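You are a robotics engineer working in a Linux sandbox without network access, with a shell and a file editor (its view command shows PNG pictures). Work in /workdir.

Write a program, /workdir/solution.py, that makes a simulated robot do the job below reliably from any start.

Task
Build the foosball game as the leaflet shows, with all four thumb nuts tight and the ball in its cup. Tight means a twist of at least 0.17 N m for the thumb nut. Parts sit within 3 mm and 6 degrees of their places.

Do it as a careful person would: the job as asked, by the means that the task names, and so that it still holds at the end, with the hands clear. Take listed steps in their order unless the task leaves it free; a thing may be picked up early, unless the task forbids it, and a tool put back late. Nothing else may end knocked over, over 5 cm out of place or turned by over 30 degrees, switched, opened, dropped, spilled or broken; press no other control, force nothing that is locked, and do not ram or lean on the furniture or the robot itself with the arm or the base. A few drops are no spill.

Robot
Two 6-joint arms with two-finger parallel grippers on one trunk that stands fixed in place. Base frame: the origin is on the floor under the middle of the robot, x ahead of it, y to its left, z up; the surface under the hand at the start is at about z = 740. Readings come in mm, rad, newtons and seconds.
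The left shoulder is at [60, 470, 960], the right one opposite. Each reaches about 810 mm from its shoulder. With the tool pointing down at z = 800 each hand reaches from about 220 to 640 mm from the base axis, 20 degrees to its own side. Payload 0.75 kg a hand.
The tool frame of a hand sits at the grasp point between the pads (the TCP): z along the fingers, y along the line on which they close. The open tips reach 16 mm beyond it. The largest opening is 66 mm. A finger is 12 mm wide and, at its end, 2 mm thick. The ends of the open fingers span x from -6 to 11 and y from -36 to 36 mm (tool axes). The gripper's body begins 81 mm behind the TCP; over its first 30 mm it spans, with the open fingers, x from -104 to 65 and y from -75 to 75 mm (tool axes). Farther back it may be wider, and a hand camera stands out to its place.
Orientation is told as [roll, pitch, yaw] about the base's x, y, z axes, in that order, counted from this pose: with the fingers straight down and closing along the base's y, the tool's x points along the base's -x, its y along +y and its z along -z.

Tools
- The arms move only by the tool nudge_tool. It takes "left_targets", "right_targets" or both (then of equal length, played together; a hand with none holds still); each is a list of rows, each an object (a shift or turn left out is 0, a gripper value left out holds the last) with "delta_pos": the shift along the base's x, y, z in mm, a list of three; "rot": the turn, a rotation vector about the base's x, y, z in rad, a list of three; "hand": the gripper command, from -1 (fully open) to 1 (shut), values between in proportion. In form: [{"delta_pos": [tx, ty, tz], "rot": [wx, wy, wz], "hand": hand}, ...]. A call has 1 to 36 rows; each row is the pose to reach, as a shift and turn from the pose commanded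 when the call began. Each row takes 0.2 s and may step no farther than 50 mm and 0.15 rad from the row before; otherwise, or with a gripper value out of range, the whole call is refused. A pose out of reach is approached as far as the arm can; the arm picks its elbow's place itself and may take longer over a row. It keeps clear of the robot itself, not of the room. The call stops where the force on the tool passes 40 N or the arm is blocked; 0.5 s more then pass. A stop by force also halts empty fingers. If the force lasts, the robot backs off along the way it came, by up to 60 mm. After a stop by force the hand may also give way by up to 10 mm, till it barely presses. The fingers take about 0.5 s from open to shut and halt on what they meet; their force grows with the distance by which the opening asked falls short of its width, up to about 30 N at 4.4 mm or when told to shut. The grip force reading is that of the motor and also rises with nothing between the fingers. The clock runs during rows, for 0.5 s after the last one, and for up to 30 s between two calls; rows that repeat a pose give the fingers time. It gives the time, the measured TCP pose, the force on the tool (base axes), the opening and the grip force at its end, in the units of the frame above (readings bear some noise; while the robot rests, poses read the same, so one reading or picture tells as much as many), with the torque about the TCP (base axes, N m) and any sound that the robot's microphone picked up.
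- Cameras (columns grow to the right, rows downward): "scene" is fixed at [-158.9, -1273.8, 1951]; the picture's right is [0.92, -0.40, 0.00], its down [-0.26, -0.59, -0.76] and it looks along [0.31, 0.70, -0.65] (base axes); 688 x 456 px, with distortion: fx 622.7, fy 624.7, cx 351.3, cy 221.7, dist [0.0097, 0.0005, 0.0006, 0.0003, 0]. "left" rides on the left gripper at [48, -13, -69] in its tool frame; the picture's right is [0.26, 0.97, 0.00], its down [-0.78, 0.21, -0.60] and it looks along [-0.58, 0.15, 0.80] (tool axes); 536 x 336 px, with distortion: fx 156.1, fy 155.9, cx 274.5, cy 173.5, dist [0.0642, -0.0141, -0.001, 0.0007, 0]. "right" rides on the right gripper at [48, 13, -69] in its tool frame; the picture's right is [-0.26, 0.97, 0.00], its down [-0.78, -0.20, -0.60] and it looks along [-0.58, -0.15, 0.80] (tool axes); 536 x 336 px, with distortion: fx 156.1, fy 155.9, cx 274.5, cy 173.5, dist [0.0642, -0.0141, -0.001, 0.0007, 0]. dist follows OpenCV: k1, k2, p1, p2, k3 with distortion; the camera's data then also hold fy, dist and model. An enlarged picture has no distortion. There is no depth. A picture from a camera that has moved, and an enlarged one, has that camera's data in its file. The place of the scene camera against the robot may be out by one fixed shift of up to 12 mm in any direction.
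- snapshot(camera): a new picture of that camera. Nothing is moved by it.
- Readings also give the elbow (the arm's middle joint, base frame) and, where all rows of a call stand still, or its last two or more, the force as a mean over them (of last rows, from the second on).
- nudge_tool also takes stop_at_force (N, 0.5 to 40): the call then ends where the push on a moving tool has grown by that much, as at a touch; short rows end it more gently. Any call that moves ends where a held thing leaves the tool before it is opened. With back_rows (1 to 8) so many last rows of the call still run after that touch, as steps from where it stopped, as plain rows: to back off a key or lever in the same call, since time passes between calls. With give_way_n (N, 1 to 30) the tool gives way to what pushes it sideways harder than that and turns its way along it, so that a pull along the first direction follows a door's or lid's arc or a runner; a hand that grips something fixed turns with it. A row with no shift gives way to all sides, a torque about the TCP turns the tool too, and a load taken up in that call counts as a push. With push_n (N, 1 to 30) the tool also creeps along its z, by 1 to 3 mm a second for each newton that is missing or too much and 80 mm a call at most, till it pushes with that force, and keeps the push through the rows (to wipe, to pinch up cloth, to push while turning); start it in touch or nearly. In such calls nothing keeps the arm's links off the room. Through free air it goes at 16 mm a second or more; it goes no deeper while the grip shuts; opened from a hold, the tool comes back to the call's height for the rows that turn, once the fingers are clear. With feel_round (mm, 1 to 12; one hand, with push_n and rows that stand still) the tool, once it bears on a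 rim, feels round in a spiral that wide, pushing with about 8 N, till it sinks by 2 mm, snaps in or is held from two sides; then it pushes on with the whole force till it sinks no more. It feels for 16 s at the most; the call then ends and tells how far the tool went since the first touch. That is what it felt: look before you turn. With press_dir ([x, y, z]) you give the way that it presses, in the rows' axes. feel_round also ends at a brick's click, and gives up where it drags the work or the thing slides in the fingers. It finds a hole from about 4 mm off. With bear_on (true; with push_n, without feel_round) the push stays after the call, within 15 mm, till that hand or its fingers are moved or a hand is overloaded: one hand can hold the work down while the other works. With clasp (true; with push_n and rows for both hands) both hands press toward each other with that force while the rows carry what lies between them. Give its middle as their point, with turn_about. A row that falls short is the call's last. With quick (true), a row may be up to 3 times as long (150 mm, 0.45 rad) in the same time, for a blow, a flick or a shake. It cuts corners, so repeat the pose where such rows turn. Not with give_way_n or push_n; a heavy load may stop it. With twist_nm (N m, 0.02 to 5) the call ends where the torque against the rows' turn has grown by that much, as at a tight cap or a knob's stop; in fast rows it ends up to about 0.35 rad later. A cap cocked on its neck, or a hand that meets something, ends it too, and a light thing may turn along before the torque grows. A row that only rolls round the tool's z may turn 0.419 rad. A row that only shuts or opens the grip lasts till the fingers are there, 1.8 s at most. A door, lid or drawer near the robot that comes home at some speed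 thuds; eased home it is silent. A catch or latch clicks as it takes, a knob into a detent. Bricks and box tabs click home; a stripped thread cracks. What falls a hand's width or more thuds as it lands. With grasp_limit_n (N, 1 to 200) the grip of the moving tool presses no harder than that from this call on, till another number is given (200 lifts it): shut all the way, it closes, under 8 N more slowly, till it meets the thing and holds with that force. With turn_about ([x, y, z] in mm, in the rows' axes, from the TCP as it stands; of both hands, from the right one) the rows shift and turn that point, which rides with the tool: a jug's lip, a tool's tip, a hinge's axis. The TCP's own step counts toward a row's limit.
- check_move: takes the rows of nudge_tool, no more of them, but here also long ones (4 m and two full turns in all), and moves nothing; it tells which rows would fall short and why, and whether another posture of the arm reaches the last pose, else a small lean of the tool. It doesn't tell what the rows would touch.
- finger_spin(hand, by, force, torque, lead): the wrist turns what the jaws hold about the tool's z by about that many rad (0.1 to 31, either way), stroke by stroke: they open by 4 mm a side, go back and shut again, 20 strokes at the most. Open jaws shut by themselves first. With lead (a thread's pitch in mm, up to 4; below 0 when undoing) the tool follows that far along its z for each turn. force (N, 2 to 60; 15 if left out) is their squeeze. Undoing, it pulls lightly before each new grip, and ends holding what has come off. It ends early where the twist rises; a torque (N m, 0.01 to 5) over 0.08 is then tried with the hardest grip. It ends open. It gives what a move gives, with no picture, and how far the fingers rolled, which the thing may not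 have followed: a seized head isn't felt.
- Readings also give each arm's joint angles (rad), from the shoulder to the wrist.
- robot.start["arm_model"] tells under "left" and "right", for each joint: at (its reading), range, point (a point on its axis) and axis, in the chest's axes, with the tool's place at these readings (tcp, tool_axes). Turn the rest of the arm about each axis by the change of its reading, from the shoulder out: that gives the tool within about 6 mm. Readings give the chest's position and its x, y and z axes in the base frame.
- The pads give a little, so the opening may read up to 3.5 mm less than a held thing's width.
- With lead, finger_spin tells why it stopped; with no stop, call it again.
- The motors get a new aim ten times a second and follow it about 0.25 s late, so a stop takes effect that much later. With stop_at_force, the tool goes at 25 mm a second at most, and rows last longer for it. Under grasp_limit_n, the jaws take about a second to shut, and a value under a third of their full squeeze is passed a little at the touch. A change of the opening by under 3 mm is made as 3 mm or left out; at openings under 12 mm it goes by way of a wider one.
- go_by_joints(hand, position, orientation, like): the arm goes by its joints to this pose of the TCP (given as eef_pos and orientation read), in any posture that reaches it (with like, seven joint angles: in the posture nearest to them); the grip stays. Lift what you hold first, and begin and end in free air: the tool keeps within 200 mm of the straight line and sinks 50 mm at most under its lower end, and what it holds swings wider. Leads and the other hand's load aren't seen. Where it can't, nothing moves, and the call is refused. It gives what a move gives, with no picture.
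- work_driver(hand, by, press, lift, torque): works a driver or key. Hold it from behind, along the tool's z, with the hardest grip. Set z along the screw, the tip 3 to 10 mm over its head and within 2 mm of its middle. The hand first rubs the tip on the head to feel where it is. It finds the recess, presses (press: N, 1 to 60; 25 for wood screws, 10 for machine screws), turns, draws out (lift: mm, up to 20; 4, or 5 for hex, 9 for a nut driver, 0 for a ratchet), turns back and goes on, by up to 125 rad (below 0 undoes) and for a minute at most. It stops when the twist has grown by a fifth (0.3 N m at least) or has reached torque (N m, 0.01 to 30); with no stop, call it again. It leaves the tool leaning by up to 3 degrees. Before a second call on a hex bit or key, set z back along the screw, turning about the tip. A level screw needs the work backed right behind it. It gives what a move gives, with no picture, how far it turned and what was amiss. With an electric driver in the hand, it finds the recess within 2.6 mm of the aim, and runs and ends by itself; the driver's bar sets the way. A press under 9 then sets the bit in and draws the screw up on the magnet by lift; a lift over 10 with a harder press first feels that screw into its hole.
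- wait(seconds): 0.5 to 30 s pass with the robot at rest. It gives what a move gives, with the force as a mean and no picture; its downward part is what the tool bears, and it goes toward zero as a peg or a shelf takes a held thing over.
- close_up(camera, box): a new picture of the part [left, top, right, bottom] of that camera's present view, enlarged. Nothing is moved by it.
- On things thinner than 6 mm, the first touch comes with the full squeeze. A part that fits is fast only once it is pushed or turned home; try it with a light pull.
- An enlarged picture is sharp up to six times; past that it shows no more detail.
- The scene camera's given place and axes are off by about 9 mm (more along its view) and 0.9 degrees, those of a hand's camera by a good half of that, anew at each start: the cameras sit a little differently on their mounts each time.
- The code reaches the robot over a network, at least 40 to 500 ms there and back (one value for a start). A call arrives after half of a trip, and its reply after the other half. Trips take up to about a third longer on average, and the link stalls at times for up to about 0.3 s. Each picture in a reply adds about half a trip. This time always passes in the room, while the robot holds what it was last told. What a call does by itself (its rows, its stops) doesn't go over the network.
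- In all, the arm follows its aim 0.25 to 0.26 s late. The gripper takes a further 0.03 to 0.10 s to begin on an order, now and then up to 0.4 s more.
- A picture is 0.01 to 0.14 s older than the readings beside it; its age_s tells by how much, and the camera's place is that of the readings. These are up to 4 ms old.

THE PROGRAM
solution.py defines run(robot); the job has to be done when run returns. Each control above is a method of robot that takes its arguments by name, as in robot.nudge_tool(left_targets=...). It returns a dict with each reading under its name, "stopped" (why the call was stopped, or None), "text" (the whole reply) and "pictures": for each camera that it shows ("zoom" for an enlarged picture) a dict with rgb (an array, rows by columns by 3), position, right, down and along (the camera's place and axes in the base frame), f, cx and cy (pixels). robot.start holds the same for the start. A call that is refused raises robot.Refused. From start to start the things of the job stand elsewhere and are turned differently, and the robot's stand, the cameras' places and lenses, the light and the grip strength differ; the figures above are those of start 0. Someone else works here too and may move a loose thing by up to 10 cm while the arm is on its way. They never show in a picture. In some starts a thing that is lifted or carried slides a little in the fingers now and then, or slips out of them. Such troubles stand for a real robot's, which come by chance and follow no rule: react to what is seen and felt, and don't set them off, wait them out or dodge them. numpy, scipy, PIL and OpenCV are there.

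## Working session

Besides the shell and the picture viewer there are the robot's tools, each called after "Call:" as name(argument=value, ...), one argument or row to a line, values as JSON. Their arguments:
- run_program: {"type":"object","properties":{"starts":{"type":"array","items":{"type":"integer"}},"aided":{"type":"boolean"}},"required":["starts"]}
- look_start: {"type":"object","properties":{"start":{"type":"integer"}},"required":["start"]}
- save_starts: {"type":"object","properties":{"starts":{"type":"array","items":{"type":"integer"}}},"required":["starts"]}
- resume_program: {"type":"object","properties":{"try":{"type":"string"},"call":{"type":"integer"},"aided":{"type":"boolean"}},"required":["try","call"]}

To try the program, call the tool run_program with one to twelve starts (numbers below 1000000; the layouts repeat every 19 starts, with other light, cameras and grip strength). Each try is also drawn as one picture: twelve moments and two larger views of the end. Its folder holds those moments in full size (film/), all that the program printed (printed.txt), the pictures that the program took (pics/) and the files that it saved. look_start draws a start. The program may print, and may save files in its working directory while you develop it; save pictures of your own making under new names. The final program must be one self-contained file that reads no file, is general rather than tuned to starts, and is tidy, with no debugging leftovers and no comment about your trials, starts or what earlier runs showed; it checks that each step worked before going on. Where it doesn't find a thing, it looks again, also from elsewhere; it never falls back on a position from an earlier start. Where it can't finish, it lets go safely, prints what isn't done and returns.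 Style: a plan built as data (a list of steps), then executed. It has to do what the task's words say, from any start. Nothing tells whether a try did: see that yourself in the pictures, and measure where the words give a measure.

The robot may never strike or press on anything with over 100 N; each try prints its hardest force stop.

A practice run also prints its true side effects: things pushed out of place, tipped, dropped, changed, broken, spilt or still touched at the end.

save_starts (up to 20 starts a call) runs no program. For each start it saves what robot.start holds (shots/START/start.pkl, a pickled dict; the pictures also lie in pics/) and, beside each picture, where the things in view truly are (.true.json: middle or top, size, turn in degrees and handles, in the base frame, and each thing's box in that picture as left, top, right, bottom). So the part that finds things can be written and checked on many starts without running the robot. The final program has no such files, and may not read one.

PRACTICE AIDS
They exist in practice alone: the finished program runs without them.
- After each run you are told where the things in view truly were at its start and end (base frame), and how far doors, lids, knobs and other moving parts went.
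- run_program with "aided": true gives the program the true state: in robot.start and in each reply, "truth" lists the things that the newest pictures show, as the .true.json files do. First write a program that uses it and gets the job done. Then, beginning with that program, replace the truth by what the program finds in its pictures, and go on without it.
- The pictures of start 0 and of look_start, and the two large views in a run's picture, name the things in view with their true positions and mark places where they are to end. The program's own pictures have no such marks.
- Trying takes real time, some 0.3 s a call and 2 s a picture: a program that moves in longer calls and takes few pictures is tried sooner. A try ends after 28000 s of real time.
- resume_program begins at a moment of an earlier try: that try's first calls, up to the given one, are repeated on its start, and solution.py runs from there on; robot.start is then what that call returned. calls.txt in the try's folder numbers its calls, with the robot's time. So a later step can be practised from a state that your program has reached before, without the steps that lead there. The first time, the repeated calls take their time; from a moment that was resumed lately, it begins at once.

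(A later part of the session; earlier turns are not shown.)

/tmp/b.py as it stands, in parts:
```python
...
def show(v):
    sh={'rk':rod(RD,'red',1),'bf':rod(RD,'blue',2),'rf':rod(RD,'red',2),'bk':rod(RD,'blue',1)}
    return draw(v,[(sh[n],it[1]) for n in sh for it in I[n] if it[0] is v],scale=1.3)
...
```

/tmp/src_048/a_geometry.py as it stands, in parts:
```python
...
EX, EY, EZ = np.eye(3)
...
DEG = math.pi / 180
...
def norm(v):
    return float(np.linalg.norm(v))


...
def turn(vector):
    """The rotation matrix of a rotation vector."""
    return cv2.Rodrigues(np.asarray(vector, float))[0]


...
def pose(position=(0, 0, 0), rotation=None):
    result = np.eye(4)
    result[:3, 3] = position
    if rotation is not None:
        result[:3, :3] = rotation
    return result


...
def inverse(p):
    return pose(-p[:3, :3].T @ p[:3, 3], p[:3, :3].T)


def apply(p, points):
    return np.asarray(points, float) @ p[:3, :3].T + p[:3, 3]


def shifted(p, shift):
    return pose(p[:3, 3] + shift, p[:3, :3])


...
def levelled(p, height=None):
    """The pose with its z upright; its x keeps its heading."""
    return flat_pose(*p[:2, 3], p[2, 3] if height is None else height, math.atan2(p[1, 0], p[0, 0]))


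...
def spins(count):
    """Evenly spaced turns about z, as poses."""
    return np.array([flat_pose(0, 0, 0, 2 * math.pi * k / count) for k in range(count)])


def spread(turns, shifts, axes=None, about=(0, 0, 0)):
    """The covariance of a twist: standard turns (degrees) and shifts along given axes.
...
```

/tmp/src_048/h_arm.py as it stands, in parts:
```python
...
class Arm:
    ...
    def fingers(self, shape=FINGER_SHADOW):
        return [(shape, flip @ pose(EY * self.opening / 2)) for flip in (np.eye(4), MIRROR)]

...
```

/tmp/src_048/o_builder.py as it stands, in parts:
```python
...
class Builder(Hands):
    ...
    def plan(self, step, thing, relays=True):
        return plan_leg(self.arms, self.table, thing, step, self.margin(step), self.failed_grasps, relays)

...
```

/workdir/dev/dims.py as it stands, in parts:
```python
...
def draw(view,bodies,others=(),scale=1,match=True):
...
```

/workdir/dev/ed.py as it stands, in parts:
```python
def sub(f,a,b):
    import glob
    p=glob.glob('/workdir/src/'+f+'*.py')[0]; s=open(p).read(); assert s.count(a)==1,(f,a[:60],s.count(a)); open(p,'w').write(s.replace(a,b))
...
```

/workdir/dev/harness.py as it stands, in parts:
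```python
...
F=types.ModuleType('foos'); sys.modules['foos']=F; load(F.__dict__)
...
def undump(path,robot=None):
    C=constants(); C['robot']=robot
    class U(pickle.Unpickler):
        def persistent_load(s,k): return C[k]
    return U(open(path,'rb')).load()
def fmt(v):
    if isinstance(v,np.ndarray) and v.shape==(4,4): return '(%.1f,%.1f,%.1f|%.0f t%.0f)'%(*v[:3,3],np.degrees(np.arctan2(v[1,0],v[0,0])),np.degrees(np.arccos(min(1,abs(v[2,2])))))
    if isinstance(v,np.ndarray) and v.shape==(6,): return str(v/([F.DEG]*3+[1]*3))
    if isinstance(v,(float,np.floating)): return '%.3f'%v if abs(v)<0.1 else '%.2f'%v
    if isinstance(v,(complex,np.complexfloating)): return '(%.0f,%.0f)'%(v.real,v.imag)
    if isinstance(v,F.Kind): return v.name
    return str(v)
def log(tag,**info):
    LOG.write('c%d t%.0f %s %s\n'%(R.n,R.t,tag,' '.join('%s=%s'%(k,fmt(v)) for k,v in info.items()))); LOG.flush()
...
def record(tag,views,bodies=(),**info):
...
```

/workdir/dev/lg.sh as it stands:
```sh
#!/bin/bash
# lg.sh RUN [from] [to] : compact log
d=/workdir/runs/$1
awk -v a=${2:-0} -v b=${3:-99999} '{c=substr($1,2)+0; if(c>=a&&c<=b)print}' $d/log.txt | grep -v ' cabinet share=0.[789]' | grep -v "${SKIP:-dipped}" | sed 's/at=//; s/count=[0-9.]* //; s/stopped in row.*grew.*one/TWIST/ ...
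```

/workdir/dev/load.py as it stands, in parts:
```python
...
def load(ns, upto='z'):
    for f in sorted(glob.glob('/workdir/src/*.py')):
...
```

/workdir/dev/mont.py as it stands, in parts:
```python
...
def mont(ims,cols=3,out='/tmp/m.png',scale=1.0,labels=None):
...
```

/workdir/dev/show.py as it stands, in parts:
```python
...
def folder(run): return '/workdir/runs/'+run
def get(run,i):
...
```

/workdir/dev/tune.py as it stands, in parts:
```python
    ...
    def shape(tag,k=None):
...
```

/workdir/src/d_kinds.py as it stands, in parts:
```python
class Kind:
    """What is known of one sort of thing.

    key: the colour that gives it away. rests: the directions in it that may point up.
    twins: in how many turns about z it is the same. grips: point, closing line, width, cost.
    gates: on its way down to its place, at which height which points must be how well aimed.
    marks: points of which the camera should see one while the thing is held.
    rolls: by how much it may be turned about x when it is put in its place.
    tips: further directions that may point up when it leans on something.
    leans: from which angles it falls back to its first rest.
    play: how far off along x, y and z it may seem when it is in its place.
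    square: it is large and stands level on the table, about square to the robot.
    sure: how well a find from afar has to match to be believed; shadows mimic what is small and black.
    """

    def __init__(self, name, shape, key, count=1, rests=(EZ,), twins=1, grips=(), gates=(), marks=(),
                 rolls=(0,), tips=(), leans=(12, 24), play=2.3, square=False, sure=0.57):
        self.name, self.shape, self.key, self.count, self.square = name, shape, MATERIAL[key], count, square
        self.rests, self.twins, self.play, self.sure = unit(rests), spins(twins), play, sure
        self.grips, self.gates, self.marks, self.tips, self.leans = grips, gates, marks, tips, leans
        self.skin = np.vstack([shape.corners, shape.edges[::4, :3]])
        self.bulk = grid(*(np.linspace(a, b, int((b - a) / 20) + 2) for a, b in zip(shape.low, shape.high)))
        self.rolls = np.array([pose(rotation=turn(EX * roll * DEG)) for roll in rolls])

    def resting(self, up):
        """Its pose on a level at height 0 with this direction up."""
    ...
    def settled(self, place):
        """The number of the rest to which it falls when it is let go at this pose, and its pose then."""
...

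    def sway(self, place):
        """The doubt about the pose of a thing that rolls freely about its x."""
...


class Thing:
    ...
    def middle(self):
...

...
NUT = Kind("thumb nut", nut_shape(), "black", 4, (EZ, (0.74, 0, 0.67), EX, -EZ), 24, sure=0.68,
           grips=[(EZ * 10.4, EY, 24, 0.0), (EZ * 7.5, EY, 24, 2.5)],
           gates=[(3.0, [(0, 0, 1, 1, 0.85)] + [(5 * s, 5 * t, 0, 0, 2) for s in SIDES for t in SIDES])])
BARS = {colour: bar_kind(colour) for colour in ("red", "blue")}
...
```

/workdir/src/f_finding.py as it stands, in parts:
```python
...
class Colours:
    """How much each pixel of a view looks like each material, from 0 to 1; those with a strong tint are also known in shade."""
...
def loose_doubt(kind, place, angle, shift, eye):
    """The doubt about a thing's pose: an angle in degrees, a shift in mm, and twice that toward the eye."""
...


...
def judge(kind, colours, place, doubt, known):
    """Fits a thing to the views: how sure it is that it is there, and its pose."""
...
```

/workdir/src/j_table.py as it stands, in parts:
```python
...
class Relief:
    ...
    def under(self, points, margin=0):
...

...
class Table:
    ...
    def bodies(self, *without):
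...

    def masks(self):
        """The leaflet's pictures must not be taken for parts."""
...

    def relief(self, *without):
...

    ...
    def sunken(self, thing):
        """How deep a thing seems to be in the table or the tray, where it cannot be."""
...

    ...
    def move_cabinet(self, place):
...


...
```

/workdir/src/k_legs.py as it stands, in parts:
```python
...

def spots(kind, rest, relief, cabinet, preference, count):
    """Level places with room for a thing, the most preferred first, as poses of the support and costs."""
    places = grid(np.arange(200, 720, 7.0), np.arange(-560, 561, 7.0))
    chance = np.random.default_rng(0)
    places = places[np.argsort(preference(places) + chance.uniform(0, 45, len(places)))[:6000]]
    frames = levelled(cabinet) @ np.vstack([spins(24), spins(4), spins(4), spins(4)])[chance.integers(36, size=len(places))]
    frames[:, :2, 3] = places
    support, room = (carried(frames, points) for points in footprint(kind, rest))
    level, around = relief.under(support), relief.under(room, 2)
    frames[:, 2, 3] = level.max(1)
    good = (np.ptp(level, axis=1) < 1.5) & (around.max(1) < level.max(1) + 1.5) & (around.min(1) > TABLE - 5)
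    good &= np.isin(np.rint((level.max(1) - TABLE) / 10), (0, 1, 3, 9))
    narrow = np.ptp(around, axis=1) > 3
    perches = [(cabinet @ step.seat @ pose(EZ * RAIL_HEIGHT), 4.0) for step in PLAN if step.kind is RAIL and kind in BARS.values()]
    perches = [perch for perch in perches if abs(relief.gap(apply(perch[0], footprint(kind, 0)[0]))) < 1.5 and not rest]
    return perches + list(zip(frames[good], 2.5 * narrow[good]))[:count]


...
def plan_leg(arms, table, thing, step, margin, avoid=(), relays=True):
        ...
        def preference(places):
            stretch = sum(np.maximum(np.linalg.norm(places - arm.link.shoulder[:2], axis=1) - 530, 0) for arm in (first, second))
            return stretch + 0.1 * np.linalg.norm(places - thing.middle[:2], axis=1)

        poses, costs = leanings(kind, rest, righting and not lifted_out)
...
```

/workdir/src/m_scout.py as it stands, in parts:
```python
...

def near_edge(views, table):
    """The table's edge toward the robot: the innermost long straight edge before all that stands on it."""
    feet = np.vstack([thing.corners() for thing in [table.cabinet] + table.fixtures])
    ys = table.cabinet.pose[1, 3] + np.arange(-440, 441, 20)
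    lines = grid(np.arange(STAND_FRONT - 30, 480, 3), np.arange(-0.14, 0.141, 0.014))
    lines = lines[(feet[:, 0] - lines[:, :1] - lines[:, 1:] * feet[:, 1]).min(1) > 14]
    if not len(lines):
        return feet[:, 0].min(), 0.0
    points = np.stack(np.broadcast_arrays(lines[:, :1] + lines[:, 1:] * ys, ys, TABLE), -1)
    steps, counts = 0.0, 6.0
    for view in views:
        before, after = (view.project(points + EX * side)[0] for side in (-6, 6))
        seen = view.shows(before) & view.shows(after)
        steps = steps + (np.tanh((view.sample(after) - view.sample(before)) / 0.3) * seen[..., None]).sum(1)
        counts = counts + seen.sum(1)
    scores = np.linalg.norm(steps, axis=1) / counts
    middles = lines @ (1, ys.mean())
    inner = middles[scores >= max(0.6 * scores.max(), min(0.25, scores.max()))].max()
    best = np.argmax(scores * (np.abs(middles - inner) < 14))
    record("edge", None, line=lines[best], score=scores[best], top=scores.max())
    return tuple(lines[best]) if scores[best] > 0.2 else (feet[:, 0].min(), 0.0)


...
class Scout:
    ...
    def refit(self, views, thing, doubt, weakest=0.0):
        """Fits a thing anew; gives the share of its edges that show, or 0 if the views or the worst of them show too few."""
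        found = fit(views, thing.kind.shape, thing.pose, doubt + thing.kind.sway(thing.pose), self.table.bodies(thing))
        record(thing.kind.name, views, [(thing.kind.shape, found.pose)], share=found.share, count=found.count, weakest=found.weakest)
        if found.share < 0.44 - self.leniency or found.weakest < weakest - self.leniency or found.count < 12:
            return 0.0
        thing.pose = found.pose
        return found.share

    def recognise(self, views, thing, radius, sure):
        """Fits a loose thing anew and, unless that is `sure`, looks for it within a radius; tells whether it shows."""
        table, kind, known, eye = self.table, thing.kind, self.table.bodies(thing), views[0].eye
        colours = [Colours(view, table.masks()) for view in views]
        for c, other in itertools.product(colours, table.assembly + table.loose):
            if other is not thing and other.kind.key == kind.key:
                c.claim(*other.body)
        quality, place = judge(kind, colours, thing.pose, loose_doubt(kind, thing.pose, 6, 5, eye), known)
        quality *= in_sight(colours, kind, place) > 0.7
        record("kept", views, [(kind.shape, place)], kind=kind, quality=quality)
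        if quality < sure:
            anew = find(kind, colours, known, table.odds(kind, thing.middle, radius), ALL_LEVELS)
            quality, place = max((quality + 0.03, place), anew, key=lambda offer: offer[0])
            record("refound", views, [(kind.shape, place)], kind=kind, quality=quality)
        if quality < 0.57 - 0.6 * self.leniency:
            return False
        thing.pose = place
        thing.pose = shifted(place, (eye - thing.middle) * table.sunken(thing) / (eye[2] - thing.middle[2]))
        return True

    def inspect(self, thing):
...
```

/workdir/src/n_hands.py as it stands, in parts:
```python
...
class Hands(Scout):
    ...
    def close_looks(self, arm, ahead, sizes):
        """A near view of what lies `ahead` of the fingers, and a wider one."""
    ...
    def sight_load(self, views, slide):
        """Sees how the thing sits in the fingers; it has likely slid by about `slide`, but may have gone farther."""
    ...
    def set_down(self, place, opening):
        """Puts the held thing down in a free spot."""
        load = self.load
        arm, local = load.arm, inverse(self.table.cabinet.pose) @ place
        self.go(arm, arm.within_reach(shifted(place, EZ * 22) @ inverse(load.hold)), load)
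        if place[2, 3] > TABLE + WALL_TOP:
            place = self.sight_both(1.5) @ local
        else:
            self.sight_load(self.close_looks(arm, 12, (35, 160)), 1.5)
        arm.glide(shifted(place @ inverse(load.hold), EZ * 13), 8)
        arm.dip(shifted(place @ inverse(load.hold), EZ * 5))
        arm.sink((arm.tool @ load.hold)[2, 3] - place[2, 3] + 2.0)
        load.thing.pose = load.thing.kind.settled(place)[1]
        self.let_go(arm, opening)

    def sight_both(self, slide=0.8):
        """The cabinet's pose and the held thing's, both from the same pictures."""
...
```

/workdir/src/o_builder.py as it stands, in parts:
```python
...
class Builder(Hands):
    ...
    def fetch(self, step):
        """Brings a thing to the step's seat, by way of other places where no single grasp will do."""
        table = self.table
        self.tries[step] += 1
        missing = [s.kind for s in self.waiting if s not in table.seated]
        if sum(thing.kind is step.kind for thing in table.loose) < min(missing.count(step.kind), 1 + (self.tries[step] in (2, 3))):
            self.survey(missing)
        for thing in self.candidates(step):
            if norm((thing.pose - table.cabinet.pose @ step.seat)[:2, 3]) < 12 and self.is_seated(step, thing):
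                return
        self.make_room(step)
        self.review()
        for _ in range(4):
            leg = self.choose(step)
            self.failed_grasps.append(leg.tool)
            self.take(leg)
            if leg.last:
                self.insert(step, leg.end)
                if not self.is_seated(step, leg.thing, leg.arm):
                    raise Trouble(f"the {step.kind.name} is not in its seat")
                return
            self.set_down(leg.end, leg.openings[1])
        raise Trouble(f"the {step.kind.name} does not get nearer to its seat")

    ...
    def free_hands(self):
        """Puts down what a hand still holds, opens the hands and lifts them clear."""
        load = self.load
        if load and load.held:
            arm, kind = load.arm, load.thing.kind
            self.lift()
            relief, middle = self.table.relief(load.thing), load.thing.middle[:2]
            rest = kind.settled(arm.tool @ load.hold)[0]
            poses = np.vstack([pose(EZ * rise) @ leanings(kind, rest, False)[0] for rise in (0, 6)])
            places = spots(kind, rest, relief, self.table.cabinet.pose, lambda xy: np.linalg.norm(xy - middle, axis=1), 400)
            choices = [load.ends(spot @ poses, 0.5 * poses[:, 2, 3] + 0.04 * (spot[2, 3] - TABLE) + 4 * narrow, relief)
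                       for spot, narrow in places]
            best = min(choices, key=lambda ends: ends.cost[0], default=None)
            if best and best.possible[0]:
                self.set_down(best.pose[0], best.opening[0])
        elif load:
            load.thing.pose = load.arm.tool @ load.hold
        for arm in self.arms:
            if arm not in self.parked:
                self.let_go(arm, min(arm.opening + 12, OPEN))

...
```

View /tmp/m.png

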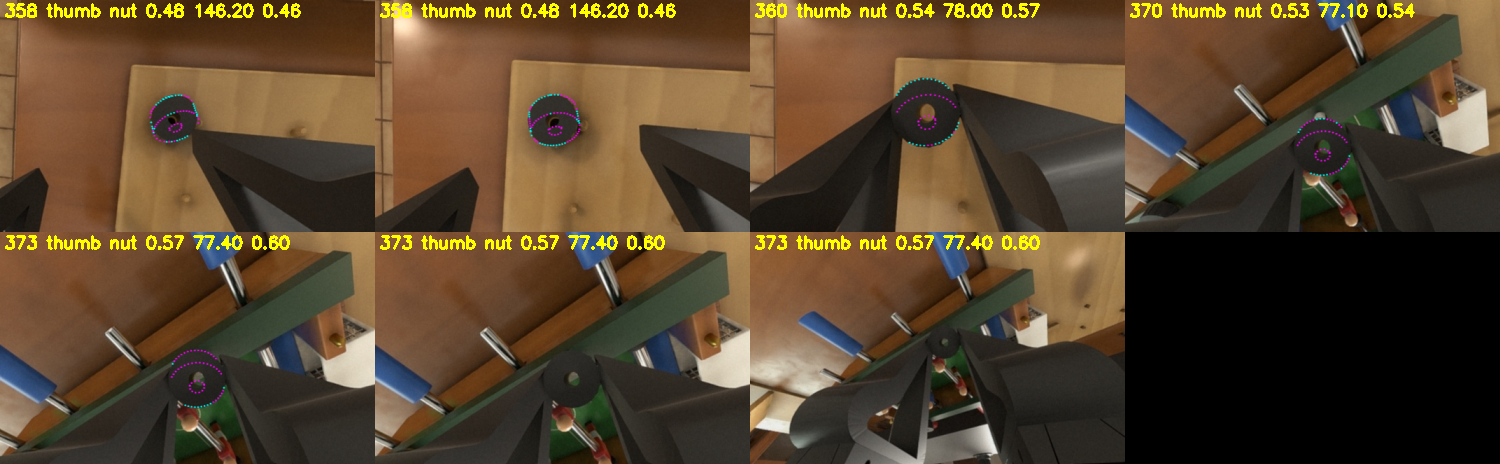

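```bash
cd /workdir && grep -n "def spread" -A12 src/*.py; cat > /tmp/t8.py <<'E'
import sys; A=sys.argv[1:]; sys.argv=['x']; exec(open('/workdir/dev/show.py').read().split("if __name__")[0])
import re,time
F.record=lambda *a,**k:None
mid=pose(EZ*10.4)
dirs=[turn(EZ*h*DEG)@turn(EX*t*DEG) for t,n in ((28,6),(58,8),(180,1),(152,4)) for h in np.arange(n)*360/n]
G=[mid@pose(rotation=r)@inverse(mid) for r in dirs]
out=[]
for d in sorted(sum((glob.glob('/workdir/runs/%s_start*'%p) for p in A[0].split(',')),[])):
    run=d.split('/')[-1]; cks=sorted(int(x.split('ck')[-1][:-4]) for x in glob.glob(d+'/ck*')); cab=None; last=-9; T=None; tk=None
    for l in open(d+'/log.txt'):
        m=re.match(r'c(\d+) \S+ #(\d+) cabinet',l)
        if m: cab=int(m.group(2))
        m=re.match(r'c(\d+) \S+ #(\d+) thumb nut share=(\S+)',l)
        if not m or not 0.2<float(m.group(3))<0.68 or int(m.group(1))==last: continue
        c,i=int(m.group(1)),int(m.group(2)); last=c
        k=max([x for x in cks if x<=c],default=None)
        if k is None or cab is None: continue
        if k!=tk: T=undump(d+'/ck%d.pkl'%k).table; tk=k
        T.move_cabinet(levelled(undump(f'{d}/rec/i/{cab}.pkl')['bodies'][0][1],TABLE))
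        r=get(run,i); p=r['bodies'][0][1]; known=[b for b in T.bodies(*T.loose) if not(b[0] is NUT.shape and norm(b[1][:3,3]-p[:3,3])<15)]
        t0=time.time()
        f0=fit(r['views'],NUT.shape,p,spread(2,1),known)
        fs=[fit(r['views'],NUT.shape,f0.pose@g,spread(12,2.5,about=(f0.pose@g)[:3,2]*10.4),known) for g in G]
        b=max(fs,key=lambda f:f.share)
        print(run[:3]+'/'+run[9:],'#%d'%i,len(r['views']),'%.2f %.2f -> %.2f n%.0f>%.0f turn %.0f'%(float(m.group(3)),f0.share,b.share,f0.count,b.count,math.acos(np.clip(b.pose[:3,2]@f0.pose[:3,2],-1,1))/DEG),'%.1fs'%(time.time()-t0),'***'*(b.share>f0.share+0.1),flush=True)
E
timeout 550 python3 /tmp/t8.py 048 > /tmp/t8.out; wc -l /tmp/t8.out; grep '\*\*\*' /tmp/t8.out | head -50; grep -v '\*\*\*' /tmp/t8.out | awk '$9>12' | head -30
```

```text
src/a_geometry.py:122:def spread(turns, shifts, axes=None, about=(0, 0, 0)):
src/a_geometry.py-123-    """The covariance of a twist: standard turns (degrees) and shifts along given axes.
src/a_geometry.py-124-
src/a_geometry.py-125-    The turns are about the point that lies at the offset `about` from the pose's origin.
src/a_geometry.py-126-    """
src/a_geometry.py-127-    axes = np.eye(3) if axes is None else axes[:3, :3]
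src/a_geometry.py-128-    w = (axes * np.broadcast_to(turns, 3) * DEG).T
src/a_geometry.py-129-    v = (axes * np.broadcast_to(shifts, 3)).T
src/a_geometry.py-130-    modes = np.block([[w, np.cross(about, w)], [np.zeros((3, 3)), v]])
src/a_geometry.py-131-    return modes.T @ modes
39 /tmp/t8.out
048/18 #336 2 0.52 0.46 -> 0.74 n148>115 turn 174 0.5s ***
048/18 #337 2 0.30 0.27 -> 0.72 n108>97 turn 173 0.5s ***
048/18 #339 2 0.29 0.27 -> 0.69 n114>77 turn 179 0.4s ***
048/18 #341 2 0.28 0.25 -> 0.73 n114>77 turn 179 0.4s ***
048/18 #343 2 0.28 0.27 -> 0.74 n111>76 turn 179 0.4s ***
048/18 #345 2 0.28 0.26 -> 0.72 n114>77 turn 179 0.4s ***
048/18 #347 2 0.28 0.26 -> 0.71 n114>75 turn 179 0.4s ***
048/18 #349 2 0.29 0.25 -> 0.73 n112>75 turn 179 0.4s ***
048/18 #351 2 0.28 0.26 -> 0.71 n112>76 turn 179 0.4s ***
048/18 #353 2 0.27 0.26 -> 0.73 n108>73 turn 178 0.4s ***
048/18 #355 2 0.29 0.26 -> 0.71 n113>76 turn 179 0.4s ***
048/18 #357 2 0.28 0.26 -> 0.72 n112>73 turn 179 0.4s ***
048/21 #358 2 0.48 0.46 -> 0.75 n150>125 turn 59 0.5s ***
048/21 #359 2 0.45 0.44 -> 0.64 n81>67 turn 58 0.5s ***
048/21 #361 2 0.50 0.40 -> 0.54 n77>75 turn 40 0.7s ***
048/21 #364 2 0.53 0.44 -> 0.56 n78>62 turn 24 0.7s ***
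048/21 #367 2 0.47 0.38 -> 0.52 n77>61 turn 37 0.6s ***
048/21 #370 2 0.53 0.47 -> 0.62 n79>62 turn 37 0.7s ***
048/21 #373 2 0.57 0.43 -> 0.57 n79>68 turn 38 0.7s ***
048/15 #182 2 0.66 0.61 -> 0.61 n71>70 turn 0 0.7s 
048/15 #184 2 0.61 0.57 -> 0.56 n71>75 turn 3 0.7s 
048/15 #187 2 0.64 0.57 -> 0.59 n72>72 turn 1 0.7s 
048/15 #189 2 0.63 0.58 -> 0.59 n72>71 turn 1 0.7s 
048/15 #191 2 0.63 0.54 -> 0.55 n74>72 turn 2 0.7s 
048/15 #193 2 0.61 0.55 -> 0.56 n73>77 turn 4 0.7s 
048/15 #196 2 0.62 0.55 -> 0.58 n72>72 turn 1 0.7s 
048/15 #239 2 0.66 0.53 -> 0.54 n123>123 turn 0 0.9s 
048/15 #241 2 0.67 0.55 -> 0.54 n125>127 turn 0 0.9s 
048/15 #243 2 0.65 0.57 -> 0.57 n124>126 turn 0 0.9s 
048/15 #245 2 0.64 0.52 -> 0.53 n122>121 turn 1 0.9s 
048/15 #247 2 0.63 0.51 -> 0.51 n124>124 turn 4 0.9s 
048/15 #292 2 0.61 0.59 -> 0.62 n89>95 turn 1 0.9s 
048/16 #242 2 0.63 0.55 -> 0.56 n114>113 turn 1 0.6s 
048/16 #270 2 0.65 0.59 -> 0.60 n86>87 turn 0 1.0s 
048/16 #274 4 0.64 0.57 -> 0.57 n215>220 turn 1 1.4s 
048/19 #248 2 0.59 0.57 -> 0.57 n76>74 turn 1 0.7s 
048/19 #253 2 0.65 0.59 -> 0.62 n76>74 turn 1 0.7s 
048/21 #217 2 0.67 0.67 -> 0.72 n126>132 turn 5 0.4s 
048/28 #305 2 0.65 0.59 -> 0.60 n113>115 turn 0 0.7s 
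```

```bash
cd /workdir && cat dev/ed.py && cat > /tmp/e1.py <<'E'
exec(open('/workdir/dev/ed.py').read())
sub('d_','''    leans: from which angles it falls back to its first rest.
''','''    leans: from which angles it falls back to its first rest.
    guises: turns about its first grip, after which its outline may look much the same.
''')
sub('d_','''rolls=(0,), tips=(), leans=(12, 24), play=2.3, square=False, sure=0.57):''','''rolls=(0,), tips=(), leans=(12, 24), guises=(), play=2.3, square=False, sure=0.57):''')
sub('d_','''        self.rolls = np.array([pose(rotation=turn(EX * roll * DEG)) for roll in rolls])
''','''        self.rolls = np.array([pose(rotation=turn(EX * roll * DEG)) for roll in rolls])
        self.guises = [pose(grips[0][0], rotation) @ pose(-grips[0][0]) for rotation in guises]
''')
sub('d_','''           grips=[(EZ * 10.4, EY, 24, 0.0), (EZ * 7.5, EY, 24, 2.5)],
''','''           grips=[(EZ * 10.4, EY, 24, 0.0), (EZ * 7.5, EY, 24, 2.5), (EZ * 8, EZ, 16, 3.0)],
           guises=[spin[:3, :3] @ turn(EX * tilt * DEG) for tilt, count in ((28, 6), (58, 8), (152, 4), (180, 1)) for spin in spins(count)],
''')
sub('m_','''        """Fits a thing anew; gives the share of its edges that show, or 0 if the views or the worst of them show too few."""
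        found = fit(views, thing.kind.shape, thing.pose, doubt + thing.kind.sway(thing.pose), self.table.bodies(thing))
''','''        """Fits a thing anew; gives the share of its edges that show, or 0 if the views or the worst of them show too few."""
        kind, known = thing.kind, self.table.bodies(thing)
        first = fit(views, kind.shape, thing.pose, doubt + kind.sway(thing.pose), known)
        places = [first.pose @ guise for guise in kind.guises if first.share < 0.68]
        others = [fit(views, kind.shape, place, spread(12, 2.5, about=place[:3, :3] @ kind.grips[0][0]), known) for place in places]
        found = max([first] + others, key=lambda offer: offer.share + 0.09 * (offer is first))
''')
sub('m_','''        if quality < 0.57 - 0.6 * self.leniency:
            return False
        thing.pose = place
        thing.pose = shifted(place, (eye - thing.middle) * table.sunken(thing) / (eye[2] - thing.middle[2]))
        return True
''','''        relief, level = table.relief(thing), kind.settled(place)[1]
        if relief.gap(apply(place, kind.skin), 6) > 4:
            level = toward(level, eye, -relief.gap(apply(level, kind.skin)))
            anew = judge(kind, colours, level, loose_doubt(kind, level, 3, 3, eye), known)
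            quality, place = max((quality - 0.01, place), anew, key=lambda offer: offer[0])
            record("grounded", views, [(kind.shape, place)], kind=kind, quality=quality)
        if quality < 0.57 - 0.6 * self.leniency:
            return False
        thing.pose = place
        if kind.guises:
            self.refit(views, thing, loose_doubt(kind, place, 1, 0.5, eye))
        thing.pose = toward(thing.pose, eye, table.sunken(thing))
        return True
''')
sub('m_','''def near_edge(views, table):''','''def toward(place, eye, rise):
    """A pose, moved along the line of sight until it has risen by so much."""
    sight = eye - place[:3, 3]
    return shifted(place, sight * rise / sight[2])


def near_edge(views, table):''')
sub('n_','''        if place[2, 3] > TABLE + WALL_TOP:
            place = self.sight_both(1.5) @ local
        else:
            self.sight_load(self.close_looks(arm, 12, (35, 160)), 1.5)
''','''        with contextlib.suppress(Trouble):
            if place[2, 3] > TABLE + WALL_TOP:
                place = self.sight_both(1.5) @ local
            else:
                self.sight_load(self.close_looks(arm, 12, (35, 160)), 1.5)
''')
sub('n_','''        """Puts the held thing down in a free spot."""''','''        """Puts the held thing down in a free spot, also if it is hard to make out in the fingers."""''')
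sub('o_','''            relief, middle = self.table.relief(load.thing), load.thing.middle[:2]
''','''            relief, middle = self.table.relief(load.thing), load.thing.middle[:2]

            def preference(places):
                return stretch(arm, places) + 0.4 * np.linalg.norm(places - middle, axis=1) + 2 * np.abs(relief.under(places) - TABLE)

''')
sub('o_','''lambda xy: np.linalg.norm(xy - middle, axis=1), 400)''','''preference, 400)''')
sub('k_','''            stretch = sum(np.maximum(np.linalg.norm(places - arm.link.shoulder[:2], axis=1) - 530, 0) for arm in (first, second))
            return stretch + 0.1 * np.linalg.norm(places - thing.middle[:2], axis=1)
''','''            return stretch(first, places) + stretch(second, places) + 0.1 * np.linalg.norm(places - thing.middle[:2], axis=1)
''')
sub('k_','''def spots(kind, rest''','''def stretch(arm, places):
    """How far places on the table are beyond an arm's easy reach."""
    return np.maximum(np.linalg.norm(places - arm.link.shoulder[:2], axis=1) - 530, 0)


def spots(kind, rest''')
sub('o_','''        if sum(thing.kind is step.kind for thing in table.loose) < min(missing.count(step.kind), 1 + (self.tries[step] in (2, 3))):
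''','''        wanted = min(missing.count(step.kind), 1 + (self.tries[step] in (2, 3)))
        if sum(thing.kind is step.kind for thing in table.loose) < wanted or self.tries[step] % 4 == 0:
''')
E
python3 /tmp/e1.py; sed -n 1,25p src/a_geometry.py; grep -n "fast\|stretch" src/l_station.py | head
```

```text
def sub(f,a,b):
    import glob
    p=glob.glob('/workdir/src/'+f+'*.py')[0]; s=open(p).read(); assert s.count(a)==1,(f,a[:60],s.count(a)); open(p,'w').write(s.replace(a,b))
def between(f,a,b,new):
    import glob
    p=glob.glob('/workdir/src/'+f+'*.py')[0]; s=open(p).read(); assert s.count(a)==1,(f,a,s.count(a)); i=s.index(a); j=s.index(b,i+1) if b else len(s); open(p,'w').write(s[:i]+new+s[j:])
"""Builds the table-top foosball game of the leaflet.

Every part is known as a small 3D model. The hand cameras fit these models to
the edges in their pictures, which tells where things lie and where the hands
truly are. The job is a list of steps (PLAN); each is planned from what is seen,
carried out and checked. Lengths are in mm, poses are 4 x 4 matrices.
"""
import functools
import itertools
import math

import cv2
import numpy as np
from scipy.ndimage import distance_transform_edt, maximum_filter1d
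from scipy.spatial import ConvexHull
from scipy.spatial.transform import Rotation

# ---------------------------------------------------------------- poses

EX, EY, EZ = np.eye(3)
DOWN = np.diag([-1.0, 1.0, -1.0])
DEG = math.pi / 180


def unit(v):
157:            stretch = np.min([np.maximum(np.abs(begin - flat(arm.link.shoulder)),
159:            spent = spent + 0.1 + hazards.cost(centres, yaws) + np.where(stretch > TOW_REACH, 1e3, 0)
```

```bash
cd /workdir && sed -i 's/^import functools/import contextlib\nimport functools/' src/a_geometry.py && sed -i '157,159s/stretch/farthest/' src/l_station.py && cat > /tmp/t9.py <<'E'
import sys; A=sys.argv[1:]; sys.argv=['x']; exec(open('/workdir/dev/show.py').read().split("if __name__")[0])
import re,time
def rec(tag,v,b=(),**k): print('  ',tag,{a:fmt(x) for a,x in k.items()},fmt(b[0][1]) if b else '')
F.record=rec
for run,ck,ids,kind in (('048_start28',661,(222,229,248),RAIL),('048_start18',1158,(334,),NUT),('048_start21',1301,(351,399),NUT)):
    B=undump(folder(run)+'/ck%d.pkl'%ck)
    for i in ids:
        r=get(run,i); t=min((t for t in B.table.loose if t.kind is kind),key=lambda t:norm(t.middle-r['bodies'][0][1][:3,3])); t.pose=r['bodies'][0][1]
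        print(run,i); t0=time.time(); print(B.recognise(r['views'],t,kind.shape.reach+35,0.8),fmt(t.pose),time.time()-t0)
st=[s for s in B.waiting if s.kind is NUT][0]
t0=time.time(); leg=B.plan(st,t); print(time.time()-t0, leg and (leg.arm.side,leg.cost,leg.last,leg.width,fmt(leg.tool),fmt(leg.end)))
E
python3 /tmp/t9.py
```

```text
048_start28 222
   kept {'kind': 'rail', 'quality': '0.63'} (484.1,-204.9,760.9|-175 t4)
   refound {'kind': 'rail', 'quality': '0.70'} (512.5,-202.2,760.1|5 t3)
True (512.5,-202.2,760.1|5 t3) 2.2411701679229736
048_start28 229
   kept {'kind': 'rail', 'quality': '0.63'} (482.2,-205.1,762.6|-175 t5)
   refound {'kind': 'rail', 'quality': '0.70'} (500.1,-203.2,760.6|5 t4)
True (500.1,-203.2,760.6|5 t4) 1.938157558441162
048_start28 248
   kept {'kind': 'rail', 'quality': '0.63'} (482.4,-204.9,762.0|-175 t5)
   refound {'kind': 'rail', 'quality': '0.70'} (519.9,-201.4,761.3|5 t4)
True (519.9,-201.4,761.3|5 t4) 1.9274096488952637
048_start18 334
   kept {'kind': 'thumb nut', 'quality': '0.61'} (378.8,-472.8,751.7|62 t89)
   refound {'kind': 'thumb nut', 'quality': '0.69'} (378.8,-472.5,751.2|86 t90)
   thumb nut {'share': '0.72', 'count': '167.40', 'weakest': '0.70'} (375.3,-452.5,751.5|158 t89)
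True (375.3,-452.5,752.1|158 t89) 1.3969225883483887
048_start21 351
   kept {'kind': 'thumb nut', 'quality': '0.71'} (259.9,-460.6,744.6|165 t58)
   refound {'kind': 'thumb nut', 'quality': '0.83'} (267.6,-458.3,740.2|-13 t7)
   thumb nut {'share': '0.72', 'count': '73.00', 'weakest': '0.72'} (267.5,-458.1,740.0|-13 t7)
True (267.5,-457.9,740.9|-13 t7) 0.9473412036895752
048_start21 399
   kept {'kind': 'thumb nut', 'quality': '0.59'} (719.1,-424.8,751.1|143 t89)
   refound {'kind': 'thumb nut', 'quality': '0.62'} (719.1,-424.8,751.1|143 t89)
   thumb nut {'share': '0.60', 'count': '145.40', 'weakest': '0.61'} (719.1,-424.8,751.2|144 t89)
True (718.9,-424.9,752.1|144 t89) 1.4070959091186523
39.847753047943115 ('right', np.float64(11.651790538176083), False, np.float64(16.0), '(716.9,-433.3,763.5|-169 t31)', '(585.0,-406.0,748.1|106 t60)')
```

```bash
cd /workdir && cat > /tmp/e2.py <<'E'
exec(open('/workdir/dev/ed.py').read())
sub('m_','''        relief, level = table.relief(thing), kind.settled(place)[1]
        if relief.gap(apply(place, kind.skin), 6) > 4:
            level = toward(level, eye, -relief.gap(apply(level, kind.skin)))
''','''            level = kind.settled(place)[1]
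            level = toward(level, eye, -table.relief(thing).gap(apply(level, kind.skin), -4))
''')
E
python3 /tmp/e2.py; sed -i '$d' /tmp/t9.py; sed -i '$d' /tmp/t9.py; python3 /tmp/t9.py; SKIP='dipped\|hauled\|reviewed' W=170 dev/lg.sh 048_start28 852 900 | head -20
```

```text
048_start28 222
   kept {'kind': 'rail', 'quality': '0.63'} (484.1,-204.9,760.9|-175 t4)
   refound {'kind': 'rail', 'quality': '0.70'} (512.5,-202.2,760.1|5 t3)
   grounded {'kind': 'rail', 'quality': '0.69'} (512.5,-202.2,760.1|5 t3)
True (512.5,-202.2,760.1|5 t3) 2.2383968830108643
048_start28 229
   kept {'kind': 'rail', 'quality': '0.63'} (482.2,-205.1,762.6|-175 t5)
   refound {'kind': 'rail', 'quality': '0.70'} (500.1,-203.2,760.6|5 t4)
   grounded {'kind': 'rail', 'quality': '0.69'} (500.1,-203.2,760.6|5 t4)
True (500.1,-203.2,760.6|5 t4) 1.9583308696746826
048_start28 248
   kept {'kind': 'rail', 'quality': '0.63'} (482.4,-204.9,762.0|-175 t5)
   refound {'kind': 'rail', 'quality': '0.70'} (519.9,-201.4,761.3|5 t4)
   grounded {'kind': 'rail', 'quality': '0.69'} (519.9,-201.4,761.3|5 t4)
True (519.9,-201.4,761.3|5 t4) 1.9156982898712158
048_start18 334
   kept {'kind': 'thumb nut', 'quality': '0.61'} (378.8,-472.8,751.7|62 t89)
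   refound {'kind': 'thumb nut', 'quality': '0.69'} (378.8,-472.5,751.2|86 t90)
   grounded {'kind': 'thumb nut', 'quality': '0.68'} (378.8,-472.5,751.2|86 t90)
   thumb nut {'share': '0.72', 'count': '167.40', 'weakest': '0.70'} (375.3,-452.5,751.5|158 t89)
True (375.3,-452.5,752.1|158 t89) 1.3445398807525635
048_start21 351
   kept {'kind': 'thumb nut', 'quality': '0.71'} (259.9,-460.6,744.6|165 t58)
   refound {'kind': 'thumb nut', 'quality': '0.83'} (267.6,-458.3,740.2|-13 t7)
   grounded {'kind': 'thumb nut', 'quality': '0.82'} (267.6,-458.3,740.2|-13 t7)
   thumb nut {'share': '0.72', 'count': '73.00', 'weakest': '0.72'} (267.5,-458.1,740.0|-13 t7)
True (267.5,-457.9,740.9|-13 t7) 0.9341742992401123
048_start21 399
   kept {'kind': 'thumb nut', 'quality': '0.59'} (719.1,-424.8,751.1|143 t89)
   refound {'kind': 'thumb nut', 'quality': '0.62'} (719.1,-424.8,751.1|143 t89)
   grounded {'kind': 'thumb nut', 'quality': '0.61'} (719.1,-424.8,751.1|143 t89)
   thumb nut {'share': '0.60', 'count': '145.40', 'weakest': '0.61'} (719.1,-424.8,751.2|144 t89)
True (718.9,-424.9,752.1|144 t89) 1.344879150390625
c856 t1452 series total=40.78 series=[]
c862 t1464 #260 kept rail q=0.67 (478.5,-205.4,763.4|5 t4)
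c862 t1464 #261 refound rail q=0.70 (478.5,-205.4,763.4|5 t4)
c862 t1464 #262 kept thumb nut q=0.86 (420.4,-371.9,748.2|-3 t26)
c862 t1464 leg arm=right cost=4.69 last=True start=(447.7,-206.8,780.9|-172 t37) end=(504.7,-5.6,839.9|-92 t36)
c867 t1476 #263 rail s=0.34 weakest=0.17 (481.3,-200.2,754.8|5 t5)
c867 t1476 leg arm=right cost=5.62 last=True start=(437.9,-202.5,773.1|-172 t36) end=(504.3,-18.6,839.9|-92 t36)
c872 t1484 #264 rail s=0.58 weakest=0.31 (495.4,-200.1,740.4|5 t7)
c872 t1484 leg arm=right cost=9.85 last=False start=(518.1,-195.9,759.2|5 t7) end=(360.4,-443.3,758.5|-92 t0)
c877 t1499 #265 rail s=0.54 weakest=0.42 (491.8,-203.8,746.8|5 t8)
c880 t1504 close in miss=[-0.66 1.33 2.66]
c882 t1507 shut opening=17.00 miss=[-0.04 0.25 -0.51 -0.82 -1.45 0.64]
c885 t1508 #266 rail s=0.71 weakest=0.68 (491.7,-204.9,774.0|-176 t8)
c888 t1513 #267 rail s=0.86 weakest=0.84 (360.5,-422.0,759.2|88 t2)
c898 t1526 #268 kept rail q=0.89 (361.3,-419.2,743.3|89 t1)
c898 t1526 #269 kept thumb nut q=0.84 (421.6,-370.0,742.5|-7 t20)
c898 t1526 #270 kept thumb nut q=0.91 (466.5,-398.3,744.6|10 t13)
c898 t1526 #271 kept thumb nut q=0.88 (500.4,-454.5,738.6|27 t3)
c898 t1526 leg arm=right cost=4.70 last=True start=(360.3,-450.1,760.7|-90 t37) end=(504.7,-5.6,839.9|-92 t36)
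```

```bash
cd /workdir && cat > /tmp/t10.py <<'E'
import sys; A=sys.argv[1:]; sys.argv=['x']; exec(open('/workdir/dev/show.py').read().split("if __name__")[0])
F.record=lambda *a,**k:None
run='048_start28'; B=undump(folder(run)+'/ck661.pkl'); T=B.table
print([(t.kind.name,fmt(t.pose)) for t in T.fixtures+T.loose if t.kind in (TRAY,RAIL)])
r=get(run,229); t=[t for t in T.loose if t.kind is RAIL][0]; known=T.bodies(t); cs=[Colours(v,T.masks()) for v in r['views']]; eye=r['views'][0].eye
p=r['bodies'][0][1]; ims=[]
print([fmt(v.pose) for v in r['views']])
for z in (740,744,748,754,760):
  for dx in (0,15,30):
    l=RAIL.settled(p)[1]; l=shifted(toward(l,eye,z-l[2,3]),EX*dx)
    f=fit(r['views'],RAIL.shape,l,loose_doubt(RAIL,l,3,3,eye),known); q,pp=judge(RAIL,cs,l,loose_doubt(RAIL,l,3,3,eye),known)
    print(z,fmt(l),'%.2f %.2f'%(f.share,q),fmt(pp))
    if z in(740,760) and dx==15: ims+=[draw(v,[(RAIL.shape,pp)]) for v in r['views']]
mont(ims,cols=2,scale=1.4,labels=['']*4)
E
python3 /tmp/t10.py
```

```text
[('tray', '(545.5,-331.8,740.3|-1 t0)'), ('rail', '(486.0,-243.0,753.7|-4 t3)')]
['(487.0,-204.8,1022.9|13 t30)', '(448.1,-225.1,1027.3|13 t30)']
740 (482.1,-205.1,740.0|-175 t0) 0.51 0.63 (482.5,-204.8,761.2|-175 t3)
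740 (497.1,-205.1,740.0|-175 t0) 0.50 0.63 (499.7,-203.3,760.8|-175 t4)
740 (512.1,-205.1,740.0|-175 t0) 0.49 0.61 (505.7,-202.9,763.1|-175 t3)
744 (482.2,-205.1,744.0|-175 t0) 0.51 0.63 (482.4,-204.8,761.6|-175 t3)
744 (497.2,-205.1,744.0|-175 t0) 0.50 0.63 (499.8,-203.3,761.1|-175 t4)
744 (512.2,-205.1,744.0|-175 t0) 0.49 0.61 (506.0,-202.8,763.5|-175 t3)
748 (482.2,-205.1,748.0|-175 t0) 0.51 0.63 (482.4,-204.8,761.9|-175 t3)
748 (497.2,-205.1,748.0|-175 t0) 0.50 0.63 (499.8,-203.3,761.4|-175 t4)
748 (512.2,-205.1,748.0|-175 t0) 0.49 0.61 (506.4,-202.8,763.8|-175 t3)
754 (482.3,-205.1,754.0|-175 t0) 0.51 0.63 (482.3,-204.9,762.5|-175 t3)
754 (497.3,-205.1,754.0|-175 t0) 0.50 0.62 (493.4,-203.9,762.8|-175 t3)
754 (512.3,-205.1,754.0|-175 t0) 0.48 0.61 (506.8,-202.8,764.3|-175 t3)
760 (482.4,-205.1,760.0|-175 t0) 0.51 0.63 (482.2,-204.9,763.0|-175 t3)
760 (497.4,-205.1,760.0|-175 t0) 0.50 0.63 (500.0,-203.3,762.2|-175 t3)
760 (512.4,-205.1,760.0|-175 t0) 0.48 0.60 (507.1,-202.7,764.8|-175 t3)
```

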